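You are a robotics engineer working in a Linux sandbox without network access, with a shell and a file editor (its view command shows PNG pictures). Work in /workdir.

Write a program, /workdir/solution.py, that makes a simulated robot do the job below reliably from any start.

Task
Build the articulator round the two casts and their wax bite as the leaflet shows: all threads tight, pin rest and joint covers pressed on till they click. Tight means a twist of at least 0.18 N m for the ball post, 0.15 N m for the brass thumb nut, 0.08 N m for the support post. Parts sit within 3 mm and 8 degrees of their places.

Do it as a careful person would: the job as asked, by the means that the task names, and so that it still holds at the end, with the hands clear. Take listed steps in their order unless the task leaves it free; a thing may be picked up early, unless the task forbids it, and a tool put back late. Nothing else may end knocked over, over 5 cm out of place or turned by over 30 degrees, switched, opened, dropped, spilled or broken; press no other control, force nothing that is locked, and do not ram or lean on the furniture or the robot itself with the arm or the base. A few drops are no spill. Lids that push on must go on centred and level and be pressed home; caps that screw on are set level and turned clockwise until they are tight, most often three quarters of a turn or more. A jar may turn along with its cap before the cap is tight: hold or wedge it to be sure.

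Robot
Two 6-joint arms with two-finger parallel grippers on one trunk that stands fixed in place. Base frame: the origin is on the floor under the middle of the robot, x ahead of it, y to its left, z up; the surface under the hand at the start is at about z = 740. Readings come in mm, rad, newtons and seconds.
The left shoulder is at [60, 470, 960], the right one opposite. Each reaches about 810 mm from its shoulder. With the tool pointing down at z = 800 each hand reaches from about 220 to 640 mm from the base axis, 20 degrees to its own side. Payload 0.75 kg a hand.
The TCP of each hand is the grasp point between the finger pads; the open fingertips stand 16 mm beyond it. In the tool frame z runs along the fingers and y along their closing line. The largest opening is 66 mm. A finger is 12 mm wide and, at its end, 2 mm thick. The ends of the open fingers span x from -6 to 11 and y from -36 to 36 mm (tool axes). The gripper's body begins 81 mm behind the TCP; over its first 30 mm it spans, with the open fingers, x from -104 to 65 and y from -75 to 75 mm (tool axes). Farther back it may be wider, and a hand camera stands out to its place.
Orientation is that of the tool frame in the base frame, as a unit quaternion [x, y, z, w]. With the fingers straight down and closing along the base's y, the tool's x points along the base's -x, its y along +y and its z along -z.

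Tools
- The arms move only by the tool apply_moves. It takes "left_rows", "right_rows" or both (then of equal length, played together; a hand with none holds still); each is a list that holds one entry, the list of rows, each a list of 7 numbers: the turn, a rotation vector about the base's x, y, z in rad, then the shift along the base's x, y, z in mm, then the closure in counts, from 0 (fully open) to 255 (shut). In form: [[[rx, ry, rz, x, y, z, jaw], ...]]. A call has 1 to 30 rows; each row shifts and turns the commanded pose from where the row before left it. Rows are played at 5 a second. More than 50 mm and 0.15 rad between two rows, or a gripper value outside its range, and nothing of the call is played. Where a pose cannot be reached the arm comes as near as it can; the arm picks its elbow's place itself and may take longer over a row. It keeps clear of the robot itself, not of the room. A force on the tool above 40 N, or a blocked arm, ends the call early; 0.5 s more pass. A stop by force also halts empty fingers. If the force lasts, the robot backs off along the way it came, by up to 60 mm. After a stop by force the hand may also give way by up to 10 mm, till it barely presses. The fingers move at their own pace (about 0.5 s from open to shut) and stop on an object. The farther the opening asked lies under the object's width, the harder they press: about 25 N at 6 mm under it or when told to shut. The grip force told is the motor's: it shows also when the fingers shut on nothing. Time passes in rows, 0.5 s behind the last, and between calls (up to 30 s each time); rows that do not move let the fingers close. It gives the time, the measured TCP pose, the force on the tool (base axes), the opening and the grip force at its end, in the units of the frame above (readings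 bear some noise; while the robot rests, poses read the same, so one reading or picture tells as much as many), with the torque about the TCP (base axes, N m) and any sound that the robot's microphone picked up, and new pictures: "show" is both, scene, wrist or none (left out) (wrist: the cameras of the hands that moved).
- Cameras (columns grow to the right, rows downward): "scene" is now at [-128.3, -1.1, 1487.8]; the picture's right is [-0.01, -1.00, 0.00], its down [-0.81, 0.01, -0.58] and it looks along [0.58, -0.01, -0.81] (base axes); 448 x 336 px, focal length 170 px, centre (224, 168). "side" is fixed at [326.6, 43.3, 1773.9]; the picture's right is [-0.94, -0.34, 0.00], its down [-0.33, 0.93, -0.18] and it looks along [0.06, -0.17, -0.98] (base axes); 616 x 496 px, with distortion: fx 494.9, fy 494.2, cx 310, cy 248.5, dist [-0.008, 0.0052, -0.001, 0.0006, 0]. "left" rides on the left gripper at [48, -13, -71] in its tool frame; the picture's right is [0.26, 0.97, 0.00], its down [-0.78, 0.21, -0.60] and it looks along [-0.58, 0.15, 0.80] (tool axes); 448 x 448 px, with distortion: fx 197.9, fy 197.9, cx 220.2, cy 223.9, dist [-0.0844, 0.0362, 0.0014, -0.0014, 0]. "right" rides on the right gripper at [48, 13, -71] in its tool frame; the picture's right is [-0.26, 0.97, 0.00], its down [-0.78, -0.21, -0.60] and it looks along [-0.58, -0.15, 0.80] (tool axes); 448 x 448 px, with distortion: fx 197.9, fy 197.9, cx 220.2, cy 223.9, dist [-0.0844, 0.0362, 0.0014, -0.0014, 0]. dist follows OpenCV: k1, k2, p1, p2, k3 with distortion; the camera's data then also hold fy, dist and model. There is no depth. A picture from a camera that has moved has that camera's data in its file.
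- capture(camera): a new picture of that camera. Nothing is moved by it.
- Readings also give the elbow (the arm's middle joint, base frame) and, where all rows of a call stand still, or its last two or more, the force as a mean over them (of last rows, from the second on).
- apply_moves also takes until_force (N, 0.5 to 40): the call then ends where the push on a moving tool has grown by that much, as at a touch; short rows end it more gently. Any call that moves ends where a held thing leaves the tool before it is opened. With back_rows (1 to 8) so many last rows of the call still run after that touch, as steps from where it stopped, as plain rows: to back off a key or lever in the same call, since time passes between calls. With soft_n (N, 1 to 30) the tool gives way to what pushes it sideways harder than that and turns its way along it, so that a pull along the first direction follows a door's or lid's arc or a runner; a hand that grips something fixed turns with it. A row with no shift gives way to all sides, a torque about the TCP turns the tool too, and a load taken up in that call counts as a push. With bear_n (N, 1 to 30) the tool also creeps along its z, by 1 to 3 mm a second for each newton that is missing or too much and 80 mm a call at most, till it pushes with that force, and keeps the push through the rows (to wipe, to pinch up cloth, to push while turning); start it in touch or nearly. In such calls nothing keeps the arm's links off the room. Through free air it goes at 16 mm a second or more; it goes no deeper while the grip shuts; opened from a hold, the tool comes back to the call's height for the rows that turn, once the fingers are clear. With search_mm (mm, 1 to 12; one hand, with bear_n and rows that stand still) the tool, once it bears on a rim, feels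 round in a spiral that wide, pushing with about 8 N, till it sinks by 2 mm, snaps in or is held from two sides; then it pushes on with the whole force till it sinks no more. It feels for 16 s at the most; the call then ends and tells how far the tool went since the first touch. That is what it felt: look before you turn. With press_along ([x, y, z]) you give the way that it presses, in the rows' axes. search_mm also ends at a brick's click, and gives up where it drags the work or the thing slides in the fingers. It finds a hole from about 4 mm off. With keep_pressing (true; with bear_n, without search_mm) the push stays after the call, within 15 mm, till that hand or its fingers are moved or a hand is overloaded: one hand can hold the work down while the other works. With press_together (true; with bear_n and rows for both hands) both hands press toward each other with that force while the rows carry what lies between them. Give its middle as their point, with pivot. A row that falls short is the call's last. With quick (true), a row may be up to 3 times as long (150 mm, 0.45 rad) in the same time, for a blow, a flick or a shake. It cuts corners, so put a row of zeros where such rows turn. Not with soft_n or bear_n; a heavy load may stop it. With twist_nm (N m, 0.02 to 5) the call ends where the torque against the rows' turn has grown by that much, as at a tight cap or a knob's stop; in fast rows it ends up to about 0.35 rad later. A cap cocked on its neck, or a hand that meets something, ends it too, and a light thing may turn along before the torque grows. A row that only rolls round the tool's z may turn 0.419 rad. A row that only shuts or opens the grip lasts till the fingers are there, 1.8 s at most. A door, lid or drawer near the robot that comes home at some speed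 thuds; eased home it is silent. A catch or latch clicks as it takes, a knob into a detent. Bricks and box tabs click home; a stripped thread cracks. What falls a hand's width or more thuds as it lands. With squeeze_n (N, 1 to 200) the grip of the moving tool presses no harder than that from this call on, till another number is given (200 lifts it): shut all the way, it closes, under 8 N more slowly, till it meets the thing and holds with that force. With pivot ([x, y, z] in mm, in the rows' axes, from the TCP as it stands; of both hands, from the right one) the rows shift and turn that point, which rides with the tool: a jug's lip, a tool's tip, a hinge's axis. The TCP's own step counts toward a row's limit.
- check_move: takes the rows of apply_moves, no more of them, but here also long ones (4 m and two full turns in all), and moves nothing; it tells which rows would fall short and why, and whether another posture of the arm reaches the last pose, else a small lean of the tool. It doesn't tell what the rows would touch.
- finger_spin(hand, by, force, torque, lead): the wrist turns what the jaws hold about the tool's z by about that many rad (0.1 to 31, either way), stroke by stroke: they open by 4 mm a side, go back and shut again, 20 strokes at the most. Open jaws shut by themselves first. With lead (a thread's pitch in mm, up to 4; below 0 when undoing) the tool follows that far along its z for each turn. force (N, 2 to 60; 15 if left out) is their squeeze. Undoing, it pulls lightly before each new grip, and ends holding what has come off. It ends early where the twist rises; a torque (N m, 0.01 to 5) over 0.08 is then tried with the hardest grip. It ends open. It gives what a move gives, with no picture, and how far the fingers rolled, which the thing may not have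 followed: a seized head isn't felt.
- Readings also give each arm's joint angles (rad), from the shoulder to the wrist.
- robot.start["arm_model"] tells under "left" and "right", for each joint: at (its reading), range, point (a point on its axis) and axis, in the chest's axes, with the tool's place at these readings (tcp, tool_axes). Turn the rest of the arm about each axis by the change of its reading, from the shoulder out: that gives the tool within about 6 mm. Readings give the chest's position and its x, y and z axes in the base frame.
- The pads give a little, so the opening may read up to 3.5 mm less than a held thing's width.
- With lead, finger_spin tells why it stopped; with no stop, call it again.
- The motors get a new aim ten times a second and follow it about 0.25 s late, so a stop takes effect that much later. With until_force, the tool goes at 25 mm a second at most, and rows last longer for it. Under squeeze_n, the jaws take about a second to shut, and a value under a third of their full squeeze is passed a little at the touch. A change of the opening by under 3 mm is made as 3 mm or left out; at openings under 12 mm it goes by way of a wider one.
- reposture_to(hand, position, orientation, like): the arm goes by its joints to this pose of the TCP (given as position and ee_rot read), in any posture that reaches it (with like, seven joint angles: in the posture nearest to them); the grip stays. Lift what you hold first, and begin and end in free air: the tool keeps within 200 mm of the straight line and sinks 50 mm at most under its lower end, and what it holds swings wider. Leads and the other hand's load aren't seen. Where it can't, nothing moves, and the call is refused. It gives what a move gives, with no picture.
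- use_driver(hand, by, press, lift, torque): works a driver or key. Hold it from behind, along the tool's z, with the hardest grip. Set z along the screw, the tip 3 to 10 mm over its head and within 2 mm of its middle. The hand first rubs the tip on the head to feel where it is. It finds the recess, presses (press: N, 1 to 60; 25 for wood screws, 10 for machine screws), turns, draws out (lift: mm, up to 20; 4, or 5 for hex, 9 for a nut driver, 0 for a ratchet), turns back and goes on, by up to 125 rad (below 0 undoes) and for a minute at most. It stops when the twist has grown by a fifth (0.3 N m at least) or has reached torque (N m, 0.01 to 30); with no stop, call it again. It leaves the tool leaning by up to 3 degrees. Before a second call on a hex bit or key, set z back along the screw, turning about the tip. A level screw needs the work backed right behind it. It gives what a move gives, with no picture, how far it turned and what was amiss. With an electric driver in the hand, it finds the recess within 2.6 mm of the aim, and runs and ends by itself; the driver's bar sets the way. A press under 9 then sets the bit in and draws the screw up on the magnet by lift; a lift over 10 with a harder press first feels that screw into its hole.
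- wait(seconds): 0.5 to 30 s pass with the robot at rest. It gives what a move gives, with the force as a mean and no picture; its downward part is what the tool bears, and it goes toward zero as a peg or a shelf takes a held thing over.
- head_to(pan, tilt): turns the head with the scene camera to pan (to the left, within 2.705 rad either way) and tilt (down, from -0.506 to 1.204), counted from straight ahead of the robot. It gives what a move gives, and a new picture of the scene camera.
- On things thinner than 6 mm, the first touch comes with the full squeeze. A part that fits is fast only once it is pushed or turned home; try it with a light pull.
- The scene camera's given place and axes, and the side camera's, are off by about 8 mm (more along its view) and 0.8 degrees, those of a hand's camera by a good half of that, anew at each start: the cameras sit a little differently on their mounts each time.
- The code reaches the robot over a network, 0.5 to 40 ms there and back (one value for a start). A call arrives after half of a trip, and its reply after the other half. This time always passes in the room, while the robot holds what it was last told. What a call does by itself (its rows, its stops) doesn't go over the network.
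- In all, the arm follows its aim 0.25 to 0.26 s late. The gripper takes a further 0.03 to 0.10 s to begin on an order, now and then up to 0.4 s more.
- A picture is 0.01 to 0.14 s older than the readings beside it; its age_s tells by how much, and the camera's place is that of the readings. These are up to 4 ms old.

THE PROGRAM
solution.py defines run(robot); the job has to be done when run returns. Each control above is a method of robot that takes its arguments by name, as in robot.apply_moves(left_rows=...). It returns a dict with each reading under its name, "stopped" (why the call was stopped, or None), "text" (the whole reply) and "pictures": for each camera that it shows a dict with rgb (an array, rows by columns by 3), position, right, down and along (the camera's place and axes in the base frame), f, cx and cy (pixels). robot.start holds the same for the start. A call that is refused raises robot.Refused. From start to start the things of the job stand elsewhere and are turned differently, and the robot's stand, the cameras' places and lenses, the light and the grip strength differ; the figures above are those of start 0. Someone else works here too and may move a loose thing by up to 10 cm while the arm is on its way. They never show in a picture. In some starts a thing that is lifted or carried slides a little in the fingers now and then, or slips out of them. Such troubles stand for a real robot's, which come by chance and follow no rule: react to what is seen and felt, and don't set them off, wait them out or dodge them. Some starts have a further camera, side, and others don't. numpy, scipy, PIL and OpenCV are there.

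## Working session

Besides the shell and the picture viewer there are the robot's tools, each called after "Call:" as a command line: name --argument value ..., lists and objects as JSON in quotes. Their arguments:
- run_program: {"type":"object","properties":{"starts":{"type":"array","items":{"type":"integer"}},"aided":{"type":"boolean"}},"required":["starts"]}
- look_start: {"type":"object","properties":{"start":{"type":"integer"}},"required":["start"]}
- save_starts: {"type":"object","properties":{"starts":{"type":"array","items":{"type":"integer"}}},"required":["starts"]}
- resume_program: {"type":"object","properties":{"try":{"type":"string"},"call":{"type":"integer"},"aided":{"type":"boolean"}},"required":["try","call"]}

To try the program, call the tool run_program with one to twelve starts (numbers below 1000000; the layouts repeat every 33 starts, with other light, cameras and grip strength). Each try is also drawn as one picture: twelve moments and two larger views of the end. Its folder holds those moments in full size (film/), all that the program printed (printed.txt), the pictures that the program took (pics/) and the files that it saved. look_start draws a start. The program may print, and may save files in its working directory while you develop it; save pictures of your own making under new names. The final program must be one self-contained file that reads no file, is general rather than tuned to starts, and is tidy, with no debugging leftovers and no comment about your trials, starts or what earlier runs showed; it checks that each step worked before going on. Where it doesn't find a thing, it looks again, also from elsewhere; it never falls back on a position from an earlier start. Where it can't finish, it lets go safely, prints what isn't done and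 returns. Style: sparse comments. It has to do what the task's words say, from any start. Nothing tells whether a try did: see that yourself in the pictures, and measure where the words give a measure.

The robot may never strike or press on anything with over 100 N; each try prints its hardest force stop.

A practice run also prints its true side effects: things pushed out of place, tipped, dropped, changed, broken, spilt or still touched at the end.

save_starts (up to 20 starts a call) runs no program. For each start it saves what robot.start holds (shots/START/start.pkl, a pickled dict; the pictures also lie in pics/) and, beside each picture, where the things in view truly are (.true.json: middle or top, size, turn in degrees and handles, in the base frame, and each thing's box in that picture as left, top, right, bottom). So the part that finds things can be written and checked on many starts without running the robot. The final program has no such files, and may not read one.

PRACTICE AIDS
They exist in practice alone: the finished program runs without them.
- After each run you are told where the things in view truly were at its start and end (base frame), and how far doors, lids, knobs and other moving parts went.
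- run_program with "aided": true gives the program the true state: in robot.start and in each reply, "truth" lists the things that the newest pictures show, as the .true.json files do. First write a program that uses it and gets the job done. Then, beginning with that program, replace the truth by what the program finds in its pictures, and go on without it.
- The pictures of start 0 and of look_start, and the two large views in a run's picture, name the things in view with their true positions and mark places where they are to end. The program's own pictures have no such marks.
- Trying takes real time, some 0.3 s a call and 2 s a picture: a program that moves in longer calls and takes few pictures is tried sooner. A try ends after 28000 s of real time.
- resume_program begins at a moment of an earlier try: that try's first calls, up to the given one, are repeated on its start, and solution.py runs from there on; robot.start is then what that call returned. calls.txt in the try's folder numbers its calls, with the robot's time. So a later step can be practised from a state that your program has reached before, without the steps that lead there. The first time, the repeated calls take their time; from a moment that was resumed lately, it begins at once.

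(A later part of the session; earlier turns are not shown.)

```bash
cd /workdir; cat src/k_job.py
```

```text
# ---------------------------------------------------------------- the job

# In the leaflet's order: the part, what guides it, its place on the base and its way down once it has entered.
Step = namedtuple('Step', 'kind on seat entry')
STEPS = [Step(kind, on, shift(x, y, z), entry) for kind, on, x, y, z, entry in [
    ('rest', 'base', 0, NOSE_Y, 14.6, 8.5),
    ('pillar', 'base', -ROD_X, ROD_Y, 14.6, 93.5), ('pillar', 'base', ROD_X, ROD_Y, 14.6, 93.5),
    ('bar', 'base', 0, ROD_Y, 84.6, 23.5),
    ('ball', 'base', -ROD_X, ROD_Y, 97, 11), ('ball', 'base', ROD_X, ROD_Y, 97, 11),
    ('green', 'base', 0, 0, 15, 5), ('plaster', 'green', 0, 0, 25, 5), ('lower', 'plaster', 0, 0, 42, 5),
    ('wax', 'lower', 0, -1.2, 61.5, 5), ('upper', 'lower', 0, 0, 69, 5), ('plaster', 'upper', 0, 0, 93, 5),
    ('red', 'plaster', 0, 0, 110, 5), ('arm', 'base', 0, 0, 120, 22),
    ('nut', 'red', 0, 0, 130, 12), ('support', 'arm', 0, ROD_Y, 130, 9), ('pin', 'arm', 0, NOSE_Y, 31, 109),
    ('cover', 'arm', -ROD_X, ROD_Y, 130, 6), ('cover', 'arm', ROD_X, ROD_Y, 130, 6)]]
TWISTS = {'ball': 0.18, 'nut': 0.15, 'support': 0.08}
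PITCH, ROLL_STIFFNESS, ROLL_FRICTION = 1.25, 12.5, 0.045
STACK_BEARING, STACK_CREEP = 15, 3 * DEG  # Pressed with this force, the stack of casts turns little with the nut.
PROUD = {'rest': 2.5, 'cover': 2.5, 'ball': 4, 'nut': 7.2, 'support': 4}
STACK = ('green', 'plaster', 'lower', 'wax', 'upper', 'red')
FRAME = ('rest', 'pillar', 'bar', 'ball')
LEVERS = {'bar': 55, 'arm': 70, 'wax': 25, 'upper': 25, 'green': 12, 'plaster': 12, 'lower': 12, 'red': 12}
BASE_HULL = Solid('blue', mirrored([(24, -85), (72, 49), (72, 81)]), -999, 999)
THREAD_REACH, NOSE_REACH = 565, 680


def seat_of(body):
    return next(step.seat for step in STEPS if step.kind == body.kind)


def reaches(T):
    """For a base at pose T: from the right shoulder to the farthest thread, and from the left one to the nose."""
    threads = carry(T, [(-ROD_X, ROD_Y, 0), (ROD_X, ROD_Y, 0), (0, 0, 0)]) - SHOULDER['right']
    return np.hypot(*threads.T[:2]).max(), np.hypot(*(carry(T, (0, NOSE_Y, 0)) - SHOULDER['left'])[:2])


def trailer_way(start, first, length, last, axle=shift(y=57)):
    """Poses of a part that is swung by its nose, drawn straight and swung again, none of which twists the grip."""
    way = [start]
    for swing, draw in ((first, 0), (0, length), (last, 0)):
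        count = int(np.ceil(abs(swing) / 0.2 + draw / 40))
        for _ in range(count):
            way.append(way[-1] @ axle @ turn(Z, swing / count) @ shift(y=-draw / count) @ inv(axle))
    return way


class Job(Handling):
    def __init__(self, robot):
        super().__init__(robot)
        self.seated, self.doubts = {}, []

    def part(self, kind):
        return next(body for body in self.belief.bodies if body.kind == kind)

    @property
    def base(self):
        return self.part('base')

    def last_seated(self, kind):
        return [body for body in self.seated if body.kind == kind][-1]

    def loose(self, kind=None):
        return [body for body in self.belief.bodies if body not in (self.base, *self.seated) and kind in (None, body.kind)]

    @staticmethod
    def base_gap(way, points):
        """How near each point comes to the base on its way, with more room asked round its rods at the end."""
        gaps = [(carry(inv(T), points) @ BASE_HULL.normals.T - BASE_HULL.offsets).max(1) for T in way[1:]]
        rods = carry(way[-1], [(-ROD_X, ROD_Y, 0), (ROD_X, ROD_Y, 0)])
        return np.min(gaps + [np.linalg.norm((points - rod)[:, :2], axis=1) - 40 for rod in rods], 0)

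    def on_bench(self, points):
        return cv2.dilate(np.uint8(self.belief.bench), np.ones((5, 5)))[cells(points)].all()

    def in_the_way(self, way, margin=14):
        return [body for body in self.loose() if self.base_gap(way, carry(body.pose, body.shape.cloud[::9])).min() < margin]

    def walled_in(self, frame, T):
        """The parts that would be hard to grip once the frame stands at pose T."""
        def cost(body, also):
            picks = Planner(self.belief, body, also=also, skip=self.belief.bodies).picks(self.arms['right'], body.pose, body.kind in SCREWED)
            return min((pick[0] for pick in picks), default=99)

        near = [body for body in self.loose() if np.linalg.norm((body.pose - T)[:2, 3]) < 240 and body.kind != 'arm']
        return [body for body in near if cost(body, frame) > cost(body, []) + 3.5]

    def base_way(self):
        """The way for the base to a place in reach of both arms, that disturbs the fewest parts."""
        found = []
        for first, length, last in product(range(-20, 21, 10), range(0, 241, 20), range(-40, 11, 10)):
            way = trailer_way(self.base.pose, first * DEG, length, last * DEG)
            threads, nose = reaches(way[-1])
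            if threads < THREAD_REACH - 12 and nose < NOSE_REACH - 20 and self.on_bench(carry(way[-1], BASE_HULL.corners)):
                blocking = sum(1 if body.kind == 'ball' else 2 for body in self.in_the_way(way))
                found.append((blocking + max(nose - 590, 0) / 50 + length / 300 + (abs(first) + abs(last)) / 80, way))
        if not found:
            raise Trouble('no place for the base')
        return min(found, key=itemgetter(0))[1]

    def clear_way(self, way):
        """Takes away the parts that the base would push, or wall in at the end of its way."""
        def blocking():
            return self.in_the_way(way) or self.walled_in(frame, way[-1])

        grid = np.pad(BENCH_GRID.reshape(-1, 2), ((0, 0), (0, 1)))
        keep_clear = grid[self.base_gap(way, grid) < 14, :2]
        frame = [carry(way[-1] @ step.seat, SHAPES[step.kind].cloud) for step in STEPS[:6]]
        frame.append(carry(way[-1], self.base.shape.cloud))
        for _ in range(10):
            if not blocking():
                self.look_over(way[len(way) // 2][:2, 3])
            if not (parts := blocking()):
                break
            if not self.stage(parts[0], way[-1] @ seat_of(parts[0]), keep_clear, frame):
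                self.make_room(parts[0], keep_clear, frame)

    def place_base(self):
        """Draws the base by its pin rest to where the right arm can stand upright over every thread."""
        def choose():
            planner = Planner(self.belief, rest)
            return planner.plan(right, planner.picks(right, rest.pose), way[-1] @ rest.local)

        base, rest, right = self.base, self.part('rest'), self.arms['right']
        for _ in range(6):
            if 'pop' in self.heard or rest not in self.seated:
                self.seated.pop(rest, None)
                self.fit(STEPS[0])
            if (np.array(reaches(base.pose)) < (THREAD_REACH, NOSE_REACH)).all():
                return
            way = self.base_way()
            self.note('base goal', None, None, way[-1][:2, 3], yaw_of(way[-1]) / DEG, [b.kind for b in self.in_the_way(way)])
            self.clear_way(way)
            if self.pick(rest, choose, lift=0) is None:
                break
            if self.in_the_way(way, 5) or np.linalg.norm((base.pose - way[0])[:3, 3]) > 15:
                self.release(right, base)
                self.belief.expect(rest, base, self.seated[rest], spread(0.6, 0.2, 0.2, 90))
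                continue
            self.belief.hand_over(rest, base, spread())
            self.belief.hand_over(base, right, spread())
            right.held = base
            self.tow(right, [base.pose] + way[1:])
            self.locate(base)
        raise Trouble('the base is out of reach')

    def towing(self, body, seat):
        """A plan that draws the upper arm by its boss to where the right hand can take it by its middle."""
        boss, middle, right = Planner(self.belief, body, ARM_BOSS), Planner(self.belief, body), self.arms['right']
        picks = {arm: boss.picks(arm, body.pose) for arm in self.arms.values()}
        others, found = cKDTree(middle.points[:, :2]), []
        for first, length, last in product(range(-30, 61, 15), range(0, 211, 30), range(0, 61, 20)):
            way = trailer_way(body.pose, first * DEG, length, last * DEG)
            swept = np.vstack([carry(T, body.shape.cloud[::11]) for T in way[-1:] + way[1:]])
            if others.query(swept[:, :2])[0].min() > 14 and self.on_bench(carry(way[-1], body.shape.corners)):
                if onward := middle.plan(right, middle.picks(right, way[-1]), seat):
                    found.append((onward.cost + length / 150 + (abs(first) + last) / 60, way))
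        for _, way in sorted(found, key=itemgetter(0)):
            if plans := [plan for arm in picks if (plan := boss.plan(arm, picks[arm], way[-1]))]:
                return min(plans, key=itemgetter(0))._replace(way=way)
        return None

    def draw_near(self, body, seat):
        plan = self.pick(body, lambda: self.towing(body, seat), lift=0)
        if plan:
            self.tow(plan.arm, [body.pose] + plan.way[1:])
        return bool(plan)

    def make_room(self, body, keep_clear=NOWHERE, also=()):
        """Takes away the nearest neighbour of a part that the fingers can't get at."""
        def distance(other):
            return np.linalg.norm((other.pose - body.pose)[:2, 3])

        for other in sorted(self.loose(), key=distance)[1:4]:
            around = np.vstack([keep_clear, *(circle(r, *body.pose[:2, 3]) for r in np.arange(35, distance(other) + 45, 20))])
            if other.kind not in HOLDERS and not other.fallen and distance(other) < 160:
                if self.stage(other, self.base.pose @ seat_of(other), around, also):
                    return
        raise Trouble(f'the {body.kind} cannot be got at')

    def stand_up(self, body):
        """Turns a part that has fallen upright again."""
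        def choose():
            ends = [Handle(0, 0, body.shape.height, 1)] * int(body.shape.height < 45)
            plans = (Righting(self.belief, body, handle).next_move() for handle in [None, *ends])
            return next(filter(None, plans), None)

        for _ in range(8):
            self.examine(body)
            if body.pose[2, 2] > 0.97:
                body.fallen = False
                return
            if plan := self.pick(body, choose, lift=45):
                self.put_down(plan.arm, plan.way[-1])
            else:
                self.make_room(body)
        raise Trouble(f'the {body.kind} could not be stood up again')

    def fetch(self, step, body):
        """Takes the part for a step in hand, by way of a free spot where no grip suits both ends."""
        def choose():
            planner, upright = Planner(self.belief, body), step.kind in SCREWED
            plans = [planner.plan(arm, planner.picks(arm, body.pose, upright), self.base.pose @ step.seat, step.entry + 20)
                     for arm in self.arms.values()]
            return min(filter(None, plans), key=itemgetter(0), default=None)

        for _ in range(5):
            if plan := self.pick(body, choose, lift=step.entry + 15 if body.parent is self.base else 45):
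                return plan
            seat = self.base.pose @ step.seat
            if not (step.kind == 'arm' and self.draw_near(body, seat) or self.stage(body, seat)):
                self.make_room(body)
        raise Trouble(f'the {step.kind} is out of reach')

    def goal(self, step, spin):
        """Where the part belongs, going by where the part that guides it has come to sit."""
        if step.on == 'base':
            return self.base.pose @ step.seat @ spin
        guide = self.last_seated(step.on)
        T = guide.pose @ inv(self.seated[guide]) @ step.seat @ spin
        return pose(rot(Z * yaw_of(T)), carry(T, Z * step.entry) - Z * step.entry) if step.kind == 'pin' else T

    def offset(self, body, goal):
        """How far the part is off its goal: sideways at its worst point, and upward."""
        miss = between(goal, body.pose)
        return np.linalg.norm(miss[:2]) + abs(miss[5]) * LEVERS.get(body.kind, 0), miss[2]

    def steer(self, arm, step, spin, height, lookers=(), **options):
        """Moves the held part to this height over its seat. Tells how far aside and how high it then is."""
        body = arm.held
        self.go(arm, self.tool_for(body, self.goal(step, spin), height), **options)
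        for looker in lookers:
            self.look(looker)
        self.note('over' if options.get('look') or lookers else 'in', arm, body, *self.offset(body, self.goal(step, spin)), float(height))
        if body.lost or self.base.lost:
            raise Trouble(f'lost sight of the {body.kind} over its seat')
        return self.offset(body, self.goal(step, spin))

    def sink(self, arm, step, spin, ledge):
        """Lets the part down past a ledge till it is home or rests on something. Returns its height."""
        proud = PROUD.get(step.kind, 0)
        depths = {max(depth, proud - 4.5) for depth in (ledge - 3.5, ledge - 7, *np.arange(ledge - 13, -13, -8))}
        for depth in sorted(depths, reverse=True):
            _, height = self.steer(arm, step, spin, depth, pace=1.5 if depth > ledge - 14 else 3, last=1.5, free=False)
            if step.kind == 'pillar' and step.entry - 18 < height < step.entry - 8:
                self.set_jaws(arm, 0, squeeze_n=LIGHT_GRIP)  # Held lightly, it lines itself up with its rod.
            sliding = step.kind in ('pillar', 'pin') and height < step.entry - 8
            if height < proud + 0.8 or height > depth + (12 if sliding else 3.6 if depth < ledge - 4 else 6):
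                break
        return height

    def insert(self, arm, step, spin):
        """Lets the held part down onto its seat. Where it catches, it is lifted and aimed anew, a little aside."""
        body, ledge, proud = arm.held, step.entry, PROUD.get(step.kind, 0)
        self.travel(arm, self.tool_for(body, self.goal(step, spin), ledge + 18))
        for attempt, degrees in enumerate((0, 0, 1.5, -1.5, 0, 0, 3, -3, 0)):
            free, reach = ledge == step.entry, max(attempt - 1, 0) ** 0.5
            twist = degrees * DEG * (1 if step.kind in STACK else 0.15)
            aim = spin @ pose(rot(Z * twist), rot(Z * 2.4 * attempt) @ X * 0.45 * reach)
            for tolerance in (0.5, 0.6, 0.7, 0.85, 1.0, 1.3)[:None if free else 2]:
                if self.steer(arm, step, aim, ledge + 5, pace=5, look=True, free=free)[0] < tolerance:
                    break
            height = self.sink(arm, step, aim, ledge)
            if height < proud + min(3, (step.entry - proud) / 2):
                return
            ledge = step.entry if height > step.entry - 4 or attempt % 3 == 2 else height
            self.belief.loosen(body, spread(0.3, 0.7, 0.3, 0.5))
            self.belief.swing(body, 1 * (step.kind == 'pillar'))
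            self.shake(0.25)
            self.steer(arm, step, aim, ledge + 9 if ledge == step.entry else ledge + 4, pace=5, last=2, free=False)
            if step.kind in BOSSES:
                self.belief.loosen(body, spread(spin=1.5))
                self.look(arm).spin(body, 0.3)
< truncated lines 274-301 >
... 24:
                self.belief.loosen(guide, spread(0.3, 0.2, 0.6, 0.3) * (aim < step.entry + 4))
                aside, height = self.steer(arm, step, spin, aim, [*watchers, arm], pace=2, free=aim > step.entry)
                self.note('guide', None, guide)
                if tilt_of(guide.pose) > 1.7 * DEG or aim < step.entry + 2 and (aside > 4 or height > aim + 6):
                    break
                aim -= 0.4 if aside > 1.5 and 3 < aim - step.entry < 8 else 3
            else:
                self.set_jaws(arm, 0, squeeze_n=LIGHT_GRIP)
                if self.sink(arm, step, spin, height) < 4:
                    return
                self.set_jaws(arm, 0, squeeze_n=FULL_GRIP)
            self.steer(arm, step, spin, step.entry + 24, pace=3, last=2, free=False)
            self.belief.loosen(guide, spread(0.5, 1, 2, 0.5))
        raise Trouble('the pin would not go in')

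    def over(self, arm, body, height):
        """The upright tool pose, turned as the hand now is, with the fingertips this high on the part's axis."""
        R = downward(yaw_of(arm.pose @ turn(Y, np.pi)))
        return pose(R, carry(body.pose, (0, 0, height)) - R @ FINGERTIPS)

    def twist(self, arm):
        """The clockwise torque on the tool, from the reading and from the wrist's lag, less the wrist's friction."""
        told = self.reply[arm.side + '_ft_torque'][2]
        if arm.command is not None:
            told = (told + ROLL_STIFFNESS * wrap((joints_for(arm.side, arm.command) - arm.q)[5])) / 2
        return told - ROLL_FRICTION

    def orbit(self, arm, body, angles):
        """Joint readings that turn a gripped part clockwise by these angles, down its thread."""
        centre = body.pose[:3, 3]
        start = shift(*-centre) @ arm.pose
        path = [arm.joints_at(shift(*centre - Z * PITCH * a / (2 * np.pi)) @ turn(Z, -a) @ start) for a in angles]
        if any(q is None for q in path):
            raise Trouble(f'the {body.kind} is out of reach')
        return path

    def stroke(self, arm, body, bearing):
        """Turns the part as far as the wrist goes, bearing on it. Tells whether it came to a stop."""
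        path = self.orbit(arm, body, np.arange(0.13, 2.7 - arm.q[5], 0.13))
        if bearing > 5:
            self.push(arm, arm.q, bearing, rows=3)
        for some in np.array_split(path, len(path) // 22 + 1):
            self.sync(arm)
            ended = self.play(arm, arm.rows_for(some, arm.jaw, bearing) + self.still(arm, 2), twist_nm=0.06 + 0.004 * bearing)
            self.note('stroke', arm, body, arm.q[5], self.twist(arm))
            if not ended or self.twist(arm) > 0.08 + 0.004 * bearing:
                return True
        return False

    def roll(self, arm, angle, pace, look=False):
        """Turns the wrist alone."""
        self.sync(arm)
        count = int(abs(angle) / pace) + 1
        arm.command = arm.command @ turn(Z, angle)
        self.play(arm, [[*map(float, arm.command[:3, 2] * angle / count), 0, 0, 0, arm.jaw]] * count + self.still(arm, 2), look)

    def regrip(self, arm, body, angle):
        """Lets go of a screwed part and takes it anew with the wrist at this angle."""
        handle = HANDLES[body.kind]
        for _ in range(3):
            self.push(arm, arm.q, 0, rows=2)
            self.set_jaws(arm, handle.width + 22)
            self.go(arm, self.over(arm, body, handle.tips + 11), pace=6, last=3)
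            self.shake(1)
            self.belief.loosen(body, spread(0, 0.7))
            self.roll(arm, angle - arm.q[5], 0.4, look=True)
            self.look(arm)
            for tolerance in (1.0, 1.3, 1.6):
                if self.base.lost:
                    raise Trouble(f'lost sight of the base under the {body.kind}')
                self.go(arm, self.over(arm, body, handle.tips), pace=5, look=True)
                if np.linalg.norm(between(arm.pose, self.over(arm, body, handle.tips))[:3]) < tolerance:
                    break
            self.set_jaws(arm, 0)
            self.note('regrip', arm, body)
            if abs(arm.width + 1 - handle.width) < 2:
                return
        raise Trouble(f'the {body.kind} could not be gripped')

    def tighten(self, arm, needed, bearing):
        """Winds the wrist up against the part in small steps. Returns the twist that it reached."""
        if bearing:
            self.push(arm, arm.q, bearing, rows=3)
        twists = [0]
        while len(twists) < 15 and np.mean(twists[-2:]) < 1.15 * needed + 0.035:
            self.roll(arm, min(0.014 + 0.002 * len(twists), 0.03), 0.1)
            twists.append(self.twist(arm))
        self.note('tighten', arm, None, np.array(twists) * 100)
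        return np.sort(twists)[-2:].mean()

    def shake(self, size):
        """Allows for the base's sliding and for the play of the keys, which adds up toward the top of the stack."""
        play, shares = size * spread(1, 0, 0, 2.5), {}
        for body in self.belief.bodies:
            if body.parent is self.base and body.kind not in FRAME:
                shares[body] = np.diag(play * min(body.local[2, 3] / 110, 1) * (1, 1, 0, 0, 0, body.kind in STACK))
                self.belief.loosen(body, 0.35 * play)
        self.belief.loosen_together(shares)
        self.belief.loosen(self.base, size * spread(1.5, 0, 0, 1.5))

    def take_on_thread(self, arm, body):
        self.give_way(arm)
        arm.jaw = jaw_for(HANDLES[body.kind].width + 22)
        self.travel(arm, pose(downward(0.7), carry(body.pose, (0, 0, 60))))
        self.regrip(arm, body, -2.7)

    def square_up(self, arm, nut, block):
        """Slackens the gripped nut and turns the stack, which has crept round with it, back by its top block."""
        def choose():
            planner = Planner(self.belief, block)
            return planner.plan(arm, planner.picks(arm, block.pose, upright=True), block.pose)

        self.push(arm, arm.q, STACK_BEARING, rows=3)
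        self.sync(arm)
        path = self.orbit(arm, nut, np.linspace(-0.1, -1.1, 11))
        self.play(arm, arm.rows_for(path, arm.jaw, STACK_BEARING) + self.still(arm, 2))
        self.push(arm, arm.q, 0, rows=2)
        arm.held = nut
        self.shake(0.4)
        self.release(arm, self.base)
        if self.pick(block, choose, lift=0):
            crept = yaw_of(inv(self.base.pose) @ block.pose)
            self.shake(1.5)
            self.follow(arm, self.orbit(arm, block, np.linspace(0, crept - DEG, 8)), free=False)
            self.release(arm, self.base, rise=60)
        self.note('squared', arm, block)
        self.take_on_thread(arm, nut)

    def drive(self, arm, body):
        """Turns the gripped part in until it stops, and then tight. Tells whether the twist was felt."""
        needed, bearing, twists = TWISTS[body.kind], STACK_BEARING * (body.kind == 'nut'), [0]
        squarings = 2 * (body.kind == 'nut')
        for _ in range(16):
            stopped = self.stroke(arm, body, max(bearing, 4))
            if not stopped and body.local[2, 3] > seat_of(body)[2, 3] + 0.8:
                body.local = shift(z=-0.7) @ body.local
            self.regrip(arm, body, 0 if stopped else -2.7)
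            if stopped and squarings and abs(yaw_of(self.last_seated('plaster').local)) > STACK_CREEP:
                squarings -= 1
                self.square_up(arm, body, self.last_seated('plaster'))
            elif stopped:
                twists.append(self.tighten(arm, needed, bearing))
            if twists[-1] > needed + 0.025 or np.sum(np.array(twists) > 0.7 * needed) > 2:
                break
        self.push(arm, arm.q, 0, rows=2)
        return twists[-1] > needed

    def press(self, arm, forces):
        """Presses down harder and harder, till something clicks."""
        for force in forces:
            if self.clicked or arm.command is None or arm.force[2] > 33:
                break
            self.push(arm, arm.q, force)
            self.note('push', arm, None, force, arm.pose[:3, 3])
        self.push(arm, arm.q, 0, rows=3)

    def press_home(self, arm, body):
        """Presses on a cap with shut fingertips."""
        top = body.shape.height
        self.set_jaws(arm, 0)
        for height in (12, 4):
            self.go(arm, self.over(arm, body, top + height), look=True)
        self.go(arm, self.over(arm, body, top - 4), pace=1.5, last=1.5, free=False)
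        self.press(arm, (6, 12, 17, 21, 24, 27))
        self.belief.loosen(body, spread(0.3, 2))
        self.shake(0.4)
        self.go(arm, shift(z=25) @ arm.pose, last=4)
        self.set_jaws(arm, 45, look=True)
        return self.look(arm)

    def sits(self, view, body, step, spin):
        """Whether the part that was just left is on its seat. In doubt it is looked at from other sides."""
        def on_seat():
            aside, height = self.offset(body, self.goal(step, spin))
            self.note('sits', arm, body, aside, height, body.lost)
            return not body.lost and aside < 5 and height < PROUD.get(step.kind, 0) * (step.kind in CAPS) + 3.3

        arm, above = view.arm, view.arm.pose
        for swing in (0, 0.7, -0.7):
            T = pose(rot(Z * swing) @ above[:3, :3], above[:3, 3] + 15 * Z)
            if swing and Planner(self.belief, body).cost(arm, T, 0) < np.inf:
                self.give_way(arm)
                view = self.travel(arm, T)
            if body.fit is not None and body.fit < body.least_fit:
                view.recover(body)
            else:
                body.lost = False
            if on_seat():
                return True
        body.fallen = body.lost and body.kind in LYING
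        if not self.seek(body, 6):
            self.belief.reset(body, self.base, step.seat @ spin, spread(0.5, 1, 0.5, 2))
            body.lost = body.fallen = False
            self.doubts.append(f'the {body.kind} was not seen on its seat')
            return True
        return on_seat()

    def bring(self, step, body):
        """Brings the part to its seat and keeps hold of it. Returns the arm and the part's spin."""
        if step.kind != 'rest' and len(self.seated) < 5:
            self.place_base()
        plan = self.fetch(step, body)
        self.heard.clear()
        try:
            (self.feed if step.kind == 'pin' else self.insert)(plan.arm, step, plan.spin)
        except Trouble:
            if plan.arm.held is None and self.offset(body, self.goal(step, plan.spin))[0] < 5:
                self.belief.reset(body, self.base, shift(z=PROUD.get(step.kind, 0)) @ step.seat @ plan.spin, spread(1, 2, 1, 2))
            raise
        return plan.arm, plan.spin

    def set_on(self, step, body):
        """One attempt at a part that is laid or pressed on. Returns its pose on the base."""
        arm, spin = self.bring(step, body)
        if step.kind in CAPS:
            self.press(arm, (8, 13, 17))
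        self.shake(0.4)
        view = self.release(arm, self.base)
        for _ in range(3):
            if not self.sits(view, body, step, spin):
                raise Trouble(f'the {step.kind} does not sit')
            if step.kind not in CAPS or self.clicked:
                break
            view = self.press_home(arm, body)
        if step.kind in CAPS and not self.clicked:
            self.doubts.append(f'the {step.kind} did not click')
        self.note('SEATED', arm, body, *self.offset(body, self.goal(step, spin)))
        return step.seat @ spin

    def screw_on(self, step, body):
        """One attempt at a screwed part, which may stand on its thread already. Returns its pose on the base."""
        arm = self.arms['right']
        if body.parent is not self.base:
            holder, spin = self.bring(step, body)
            self.belief.hand_over(body, self.base, spread(0.3, 1, 0.5, 0))
            start = inv(self.base.pose) @ shift(z=PROUD[step.kind]) @ self.goal(step, spin)
            self.belief.expect(body, self.base, start, spread(0.3, 1, 0.3, 90))
            if holder is not arm or tilt_of(arm.pose) > 5 * DEG:
                self.release(holder, self.base)
        if arm.held is None:
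            self.take_on_thread(arm, body)
        arm.held = None
        if not self.drive(arm, body):
            self.doubts.append(f'the {step.kind} may not be tight')
        arm.held = body
        self.shake(0.4)
        self.release(arm, self.base)
        self.note('SEATED', arm, body, *self.offset(body, self.goal(step, np.eye(4))))
        return step.seat @ turn(Z, yaw_of(body.local))

    def withdraw(self, step):
        """Lifts the hands out of the work and puts what they hold back where it came from."""
        for arm in self.arms.values():
            body = arm.held
            if body is self.base or body is not None and body.pose[2, 3] < TABLE + 4:
                self.release(arm, Bench)
            elif body is not None:
                clear = (self.base.pose @ step.seat)[2, 3] + step.entry + 12 - body.pose[2, 3]
                self.go(arm, self.raised(arm, shift(z=np.clip(clear, 3, step.entry + 15)) @ arm.pose, 0), pace=5, last=2, look=True)
                self.put_down(arm, body.home)
            elif way_length(arm.pose, PARKED[arm.side]) > 40:
                self.sync(arm)
                self.set_jaws(arm, min(arm.width + 12, OPEN))
                self.go(arm, self.raised(arm, shift(z=40) @ arm.pose, 0), last=4)

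    def fit(self, step):
        body = min(self.loose(step.kind), key=lambda body: np.linalg.norm(body.pose[:3, 3] - SHOULDER['right']))
        for attempts_left in reversed(range(5)):
            try:
                self.locate(self.base)
                self.locate(body)
                for part in self.loose():
                    if part.fallen and part.parent is Bench:
                        self.stand_up(part)
                self.seated[body] = (self.screw_on if step.kind in SCREWED else self.set_on)(step, body)
                break
            except Trouble as trouble:
                self.note('TROUBLE', None, body, trouble)
                with suppress(Trouble):
                    self.withdraw(step)
                if not attempts_left:
                    raise trouble
        self.belief.loosen(body, spread(0.2, 2, 1, 0))
        self.belief.expect(body, self.base, self.seated[body], spread(0.6, 0.2, 0.2, 3))

    def park(self):
        for arm in self.arms.values():
            with suppress(Trouble):
                if arm.held is None and way_length(arm.pose, PARKED[arm.side]) > 40:
                    self.travel(arm, PARKED[arm.side], look=False)


def run(robot):
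    job = Job(robot)
    try:
        job.survey()
        for step in STEPS:
            job.fit(step)
    except (Trouble, robot.Refused) as trouble:
        left = Counter(step.kind for step in STEPS) - Counter(body.kind for body in job.seated)
        job.doubts.append(f'{trouble}; not fitted: ' + ', '.join(left.elements()))
    job.park()
    print('Not done: ' + '; '.join(job.doubts) if job.doubts else 'The articulator is built.')
```

```bash
cd /workdir; cat src/j_handling.py src/i_rig.py
```

```text
# ---------------------------------------------------------------- picking up and putting down

SURVEY = [('right', 360, -480, 0, 0), ('right', 520, -450, 0, 0), ('right', 570, -400, 0, 25), ('right', 490, -190, 0, 20),
          ('right', 400, -150, 0, 0), ('left', 390, 110, 0, 0), ('left', 500, 150, 0, 15)]
MORE_VIEWS = [('right', x, y, yaw, 10) for yaw in (-50, 50) for x, y in ((330, -400), (500, -540), (530, -330), (420, -160))]
MORE_VIEWS += [('left', x, y, -45, 20) for x, y in ((330, 0), (480, 40), (500, 260), (350, 260))]
LIGHT_GRIP, FULL_GRIP = 4, 200
LEAST_LIFT = {'pillar': 45, 'pin': 60}


class Handling(Rig):
    def note(self, *a):
        pass

    def give_way(self, arm):
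        """Parks the other arm before this one sets to work."""
        for other in self.arms.values():
            if other is not arm and other.held is None and way_length(other.pose, PARKED[other.side]) > 40:
                other.jaw = 0
                self.travel(other, PARKED[other.side], look=False)

    def complete(self):
        kinds = [body.kind for body in self.belief.bodies if not body.lost]
        return all(kinds.count(kind) == count for kind, count in COUNTS.items())

    def look_from(self, side, x, y, yaw, lean):
        arm = self.arms[side]
        self.give_way(arm)
        arm.jaw = 0
        return self.search(self.travel(arm, pose(downward(yaw * DEG, lean * DEG), (x, y, TABLE + 210))))

    def survey(self):
        for side in ('right', 'left'):
            arm = self.arms[side]
            arm.mount = fit_mount(arm.mount, [(Picture(self.reply['pictures'][side]), arm.width)])
        seen = [self.search(self.look(self.arms['right'])).bare_bench()]
        seen += [self.look_from(*view).bare_bench() for view in SURVEY]
        seen += [self.look_from(*view).bare_bench() for view in MORE_VIEWS if not self.complete()]
        bench = cv2.morphologyEx(np.uint8(np.any(seen, 0)), cv2.MORPH_CLOSE, np.ones((13, 13)), borderValue=0)
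        self.belief.bench = (bench > 0) & (BENCH_GRID[..., 0] < LEAFLET_X)
        if not self.complete():
            raise Trouble('some parts were not found')
        self.belief.holders = [(HOLDERS[body.kind], shift(*body.pose[:2, 3], TABLE))
                               for body in self.belief.bodies if body.kind in HOLDERS]

    def seek(self, body, most=None):
        """Looks round until a lost part is found again, beginning near its last place. Tells whether it was."""
        near = sorted(SURVEY + MORE_VIEWS, key=lambda view: np.linalg.norm(body.pose[:2, 3] - view[1:3]))
        for view in near[:most]:
            if body.lost:
                self.look_from(*view)
        return not body.lost

    def look_over(self, place):
        """Looks again round a place, in case a part has been moved there."""
        for view in sorted(SURVEY, key=lambda view: np.linalg.norm(place - view[1:3]))[:3]:
            self.look_from(*view)
        for body in self.belief.bodies:
            if np.linalg.norm(body.pose[:2, 3] - place) < 300:
                self.seek(body, 3)

    def locate(self, body):
        if not self.seek(body):
            raise Trouble(f'the {body.kind} was not found again')

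    def examine(self, body):
        """Looks from close by at a part that has fallen, to see which way up it is."""
        for swing in (0, 0.8, -0.8):
            self.locate(body)
            middle = carry(body.pose, Z * body.shape.height / 2)
            arm = min(self.arms.values(), key=lambda arm: np.linalg.norm(middle - SHOULDER[arm.side]))
            x, y, _ = middle - SHOULDER[arm.side]
            R = downward(np.arctan2(y, x), np.clip(np.hypot(x, y) - 500, 0, 160) / 4 * DEG) @ rot(Z * swing)
            T, points = pose(R, middle - 70 * R[:, 2]), Planner(self.belief, None).points
            arm.jaw = 0
            while self.room(arm, self.raised(arm, T, 0), points) < 18:
                T = T @ shift(z=-10)
            self.give_way(arm)
            view = self.travel(arm, self.raised(arm, T, 0))
            body.lost = True
            self.search(view)
            self.note('examined', arm, body, np.arccos(body.pose[2, 2]) / DEG, body.lost)
            if not body.lost:
                return
        self.locate(body)

    def pick(self, body, choose, lift=30):
        """Takes hold of a part by the plan that `choose` makes for it as it then stands."""
        for _ in range(5):
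            self.locate(body)
            plan, planned, ground = choose(), body.pose, body.parent
            if plan is None:
                return None
            arm = plan.arm
            self.give_way(arm)
            arm.jaw = jaw_for(min(plan.handle.width + 16, OPEN))
            view = self.travel(arm, self.raised(arm, shift(z=40) @ planned @ plan.grip, 0))
            self.search(view)
            if body.parent is not Bench and body.fit is not None and body.fit < body.least_fit / 2:
                view.recover(body)
                if body.lost:
                    body.fallen = body.kind in LYING
                    raise Trouble(f'the {body.kind} is not where it was left')
            view.spin(body)
            self.note('hover', arm, body)
            if body.lost or way_length(planned, body.pose) > 40 or np.linalg.norm(between(planned, body.pose)[:3]) > 8:
                continue
            if self.grasp(plan, body) and (not lift or self.lift(arm, max(lift, LEAST_LIFT.get(body.kind, 0)), ground)):
                return plan
        raise Trouble(f'the {body.kind} could not be gripped')

    def lift(self, arm, height, ground):
        """Lifts the gripped part. One that has slid too far to clear its holder is set back. Tells whether it is held."""
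        body, start = arm.held, arm.pose
        self.belief.loosen(body, spread(0.1, 0.1, 0.3, 0.3))
        self.belief.swing(body, 2 * (body.kind in HOLDERS))
        self.go(arm, shift(z=height) @ start, pace=8, last=2, look=True).spin(body, 0.3)
        self.note('lifted', arm, body, body.lost)
        if body.lost and body.kind in HOLDERS and not body.fallen:
            self.set_jaws(arm, 0, squeeze_n=LIGHT_GRIP)
            self.go(arm, start, pace=3, last=2, free=False)
            self.release(arm, ground)
        return arm.held is body

    def grasp(self, plan, body):
        arm = plan.arm
        self.go(arm, shift(z=min(body.shape.height - plan.handle.tips + 5, 20)) @ body.pose @ plan.grip, look=True)
        for tolerance in (0.7, 0.9, 1.2, 1.6, 2.2):
            if body.lost:
                break
            self.go(arm, body.pose @ plan.grip, pace=6, look=True)
            miss = between(arm.pose, body.pose @ plan.grip)
            self.note('aim', arm, body, miss)
            if not body.lost and np.linalg.norm(miss[:3] * (1, 1, 0.6)) < tolerance * (1 if body.kind in SCREWED else 1.6):
                self.set_jaws(arm, 0, look=True, squeeze_n=LIGHT_GRIP if body.kind == 'wax' else FULL_GRIP)
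                self.belief.loosen(body, spread(0.7, 0.05, 0.15, 1.5))
                self.look(arm)
                self.note('shut', arm, body)
                if abs(arm.width + 1.5 - plan.handle.width) < 4.5:
                    body.home = body.pose if body.parent is Bench and not body.fallen else body.home
                    self.belief.hand_over(body, arm, spread(0.05, 0.05, 0.1, 0.1))
                    arm.held = body
                    return True
                self.set_jaws(arm, min(plan.handle.width + 16, OPEN))
                break
        self.go(arm, shift(z=40) @ arm.pose, last=4, look=True)
        return False

    def tool_for(self, body, goal, height=0.0):
        return shift(z=height) @ goal @ inv(body.local)

    def release(self, arm, onto, rise=45):
        """Opens the hand, rises and looks at what it has left there."""
        body, arm.held = arm.held, None
        self.belief.hand_over(body, onto, spread(0.6, 1.0, 1.0, 1.5))
        if onto is Bench and body.pose[2, 3] < TABLE + 4:
            level = pose(rot(Z * yaw_of(body.pose)), [*body.pose[:2, 3], TABLE])
            self.belief.expect(body, Bench, level, spread(9, 0.1, 0.1, 9))
        self.set_jaws(arm, min(arm.width + 12, OPEN))
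        return self.go(arm, self.raised(arm, shift(z=rise) @ arm.pose, 0), last=4, look=True)

    def put_down(self, arm, goal):
        body = arm.held
        socket = goal[2, 3] > TABLE + 3
        self.travel(arm, self.tool_for(body, goal, 50 if socket else 14))
        self.go(arm, self.tool_for(body, goal, 44 if socket else 4), pace=5, last=1)
        self.go(arm, self.tool_for(body, goal, -3), pace=2, last=2, free=False)
        self.note('down', arm, body)
        self.release(arm, Bench)
        self.note('left', arm, body)

    def tow(self, arm, way):
        """Slides the held part over the bench through these poses."""
        body, path = arm.held, []
        for A, B in zip(way, way[1:]):
            path += self.straight(arm, self.tool_for(body, A), self.tool_for(body, B), 7, 7)
        self.belief.loosen(body, spread(1, 0.5, 0.5, 1.5))
        self.follow(arm, path, look=True, free=False)
        self.note('tow', arm, body)
        self.release(arm, Bench)

    def staging(self, body, seat, keep_clear=NOWHERE, also=()):
        """A plan that takes a part to a free spot, from which the right arm can bring it to its seat."""
        planner, later, right = Planner(self.belief, body), Planner(self.belief, body, also=also), self.arms['right']
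        picks = {arm: planner.picks(arm, body.pose) for arm in self.arms.values()}
        found = []
        for cost, spot in planner.free_spots(self.belief.bench, keep_clear):
            if len(found) >= 8:
                break
            if np.linalg.norm((spot[:3, 3] - SHOULDER['right'])[:2]) > (560 if body.kind in SCREWED else 640):
                continue
            plans = [plan for arm in picks if (plan := planner.plan(arm, picks[arm], spot))]
            onward = plans and later.plan(right, later.picks(right, spot, body.kind in SCREWED), seat)
            if onward:
                plan = min(plans, key=itemgetter(0))
                found.append(plan._replace(cost=cost + plan.cost + 2 * onward.cost, way=[spot @ plan.spin]))
        return min(found, key=itemgetter(0), default=None)

    def stage(self, body, *arguments):
        """Takes a part to a free spot. Tells whether it could."""
        plan = self.pick(body, lambda: self.staging(body, *arguments))
        if plan:
            self.put_down(plan.arm, plan.way[-1])
        return bool(plan)


# ---------------------------------------------------------------- moving and looking

PARKED = {'left': pose(downward(-0.3), [330, 330, 1000]), 'right': pose(downward(), [360, -480, 980])}


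def jaw_for(opening):
    return int(np.clip(round(255 * (1 - opening / OPEN)), 0, 255))


def way_length(A, B):
    step = between(A, B)
    return max(np.linalg.norm(step[:3]), 260 * np.linalg.norm(step[3:]))


def eased(length, pace, last):
    """Shares of a way for rows that speed up to `pace` mm and slow down to `last` mm."""
    done, step, shares = 0, pace / 4, []
    while done < length - 1e-6:
        step = min(pace, 2 * step, max((length - done) / 2, last))
        done = min(done + step, length)
        shares.append(done / length)
    return shares or [1]


class Rig:
    """The robot's calls, with the belief kept up to date."""

    def __init__(self, robot):
        self.robot, self.reply, self.active, self.heard = robot, robot.start, None, set()
        self.arms = {side: Arm(side, robot.start) for side in SHOULDER}
        self.belief = Belief(list(self.arms.values()))

    @property
    def clicked(self):
        return bool(self.heard & {'snap', 'click'})

    def call(self, name, **arguments):
        self.reply = getattr(self.robot, name)(**arguments)
        self.heard |= {sound for sound in ('snap', 'click', 'pop') if sound in self.reply.get('heard', '')}
        for arm in self.arms.values():
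            before = arm.q
            arm.read(self.reply)
            self.belief.fade(arm, before)
        return self.reply

    def sync(self, arm):
        """Makes the commanded pose known again, where a stop of either arm may have shifted it."""
        if arm.command is None or arm is not self.active:
            T = chain(arm.side, (arm.lead(arm.q, 0) + arm.lead(arm.q, 1)) / 2)[0]
            self.call('reposture_to', hand=arm.side, position=T[:3, 3].tolist(),
                      orientation=Rotation.from_matrix(T[:3, :3]).as_quat().tolist())
            arm.command, self.active = T, arm

    def play(self, arm, rows, picture=False, **options):
        """Plays the rows and tells whether all of them ran."""
        for first in range(0, len(rows), 30):
            show = {'show': 'wrist'} if picture and first + 30 >= len(rows) else {}
            self.call('apply_moves', **{arm.side + '_rows': [rows[first:first + 30]]}, **show, **options)
            stopped = self.reply['stopped']
            if stopped:
                arm.command = None
                self.call('wait', seconds=1)
            if arm.held is not None and (arm.width < 5 or 'left the tool' in str(stopped)):
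                self.let_slip(arm)
            if arm.command is None:
                return False
        return True

    def let_slip(self, arm):
        """Notes that the held part is gone from the hand and lies somewhere below."""
        body, arm.held = arm.held, None
        floor = body.home[2, 3] if np.linalg.norm((body.pose - body.home)[:2, 3]) < 12 else TABLE
        self.belief.reset(body, Bench, pose(rot(Z * yaw_of(body.pose)), [*body.pose[:2, 3], floor]), spread(5, 0.1, 0.1, 5))
        body.lost, body.fallen = True, body.kind in LYING
        raise Trouble(f'the {body.kind} slipped out')

    def still(self, arm, count):
        return [[0, 0, 0, 0, 0, 0, arm.jaw]] * count

    def straight(self, arm, A, B, pace, last):
        path = [arm.joints_at(moved(A, between(A, B) * share)) for share in eased(way_length(A, B), pace, last)]
        if any(q is None for q in path):
            raise Trouble('out of reach')
        return path

    def follow(self, arm, path, look=False, free=True):
        """Runs through joint readings. In free air, what it misses by at the end teaches it the joints' lag."""
        self.sync(arm)
        if not self.play(arm, arm.rows_for(path, arm.jaw) + self.still(arm, 2), look):
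            raise Trouble('a move was stopped')
        if free:
            arm.learn_lag(path[-1])
        return self.look(arm) if look else None

    def go(self, arm, T, pace=15, last=0.5, look=False, free=True):
        return self.follow(arm, self.straight(arm, arm.pose, T, pace, last), look, free)

    def push(self, arm, q, force, rows=5, look=False):
        """Aims the joints so far past q that the tool presses straight down there with about this force."""
        self.sync(arm)
        aim = arm.lead(q + arm.give(q, force), arm.give(q, 1) < 0 if force else arm.heading)
        start, end = arm.command, chain(arm.side, aim)[0]
        steps = [row for share in np.linspace(0, 1, rows + 1)[1:]
                 for row in arm.rows_to(moved(start, between(start, end) * share), arm.jaw)]
        self.play(arm, steps + self.still(arm, 3), look)

    def look(self, arm):
        if arm.side not in self.reply['pictures']:
            self.reply['pictures'].update(self.robot.capture(camera=arm.side)['pictures'])
        view = View(self.belief, arm, Picture(self.reply['pictures'].pop(arm.side)))
        view.track()
        for body in self.belief.bodies:
            if body.lost and body.fit is not None:
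                view.recover(body)
        return view

    def search(self, view):
        finder = Finder(view)
        finder.find_missing()
        return finder

    @staticmethod
    def raised(arm, T, height):
        """The pose at that height, drawn toward the shoulder as far as the reach demands."""
        T = shift(z=max(height - T[2, 3], 0)) @ T
        inward = unit((SHOULDER[arm.side] - T[:3, 3]) * (1, 1, 0))
        while (q := arm.joints_at(T)) is None or q[2] < 0.5:
            T = pose(p=3 * inward) @ T
        return T

    def travel(self, arm, T, look=True, pace=36):
        """Goes up, across and down to a pose, no higher than the parts on the way demand."""
        points = Planner(self.belief, arm.held).points
        start, arm.command = arm.pose, None
        for height in max(start[2, 3], T[2, 3]) + np.arange(0, 201, 20):
            A, B = self.raised(arm, start, height), self.raised(arm, T, height)
            a, b = arm.joints_at(A), arm.joints_at(B)
            length = max(way_length(A, B), 330 * np.abs(b - a).max())
            across = [a + (b - a) * share for share in eased(length, pace, 3)]
            if all(self.room(arm, arm.pose_at(q), points) > np.clip(5 + way / 5, 0, 22) for q in across
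                   if (way := np.linalg.norm(q - a) / np.linalg.norm(b - a + 1e-9) * length) < length - 1):
                break
        path = (self.straight(arm, start, A, 30, 8) if way_length(start, A) > 2 else []) + across
        path += self.straight(arm, B, T, 25, 1.5) if way_length(B, T) > 0.5 else [b]
        return self.follow(arm, path, look)

    @staticmethod
    def room(arm, T, points):
        points = points[np.linalg.norm(points - T[:3, 3], axis=1) < 270]
        room = min(hand_clearance(T, OPEN * (1 - arm.jaw / 255) if arm.held is None else arm.width, points),
                   T[2, 3] - TABLE - 20, carry(T, PALM.corners)[:, 2].min() - TABLE)
        if arm.held is not None:
            shape, where = arm.held.shape, T @ arm.held.local
            local = carry(inv(where), points)
            room = min(room, np.maximum(shape.low - local, local - shape.high).max(1).min(initial=99),
                       where[2, 3] - TABLE)
        return room

    def set_jaws(self, arm, opening, look=False, **options):
        arm.jaw = jaw_for(opening)
        self.play(arm, self.still(arm, 4), look, **options)
```

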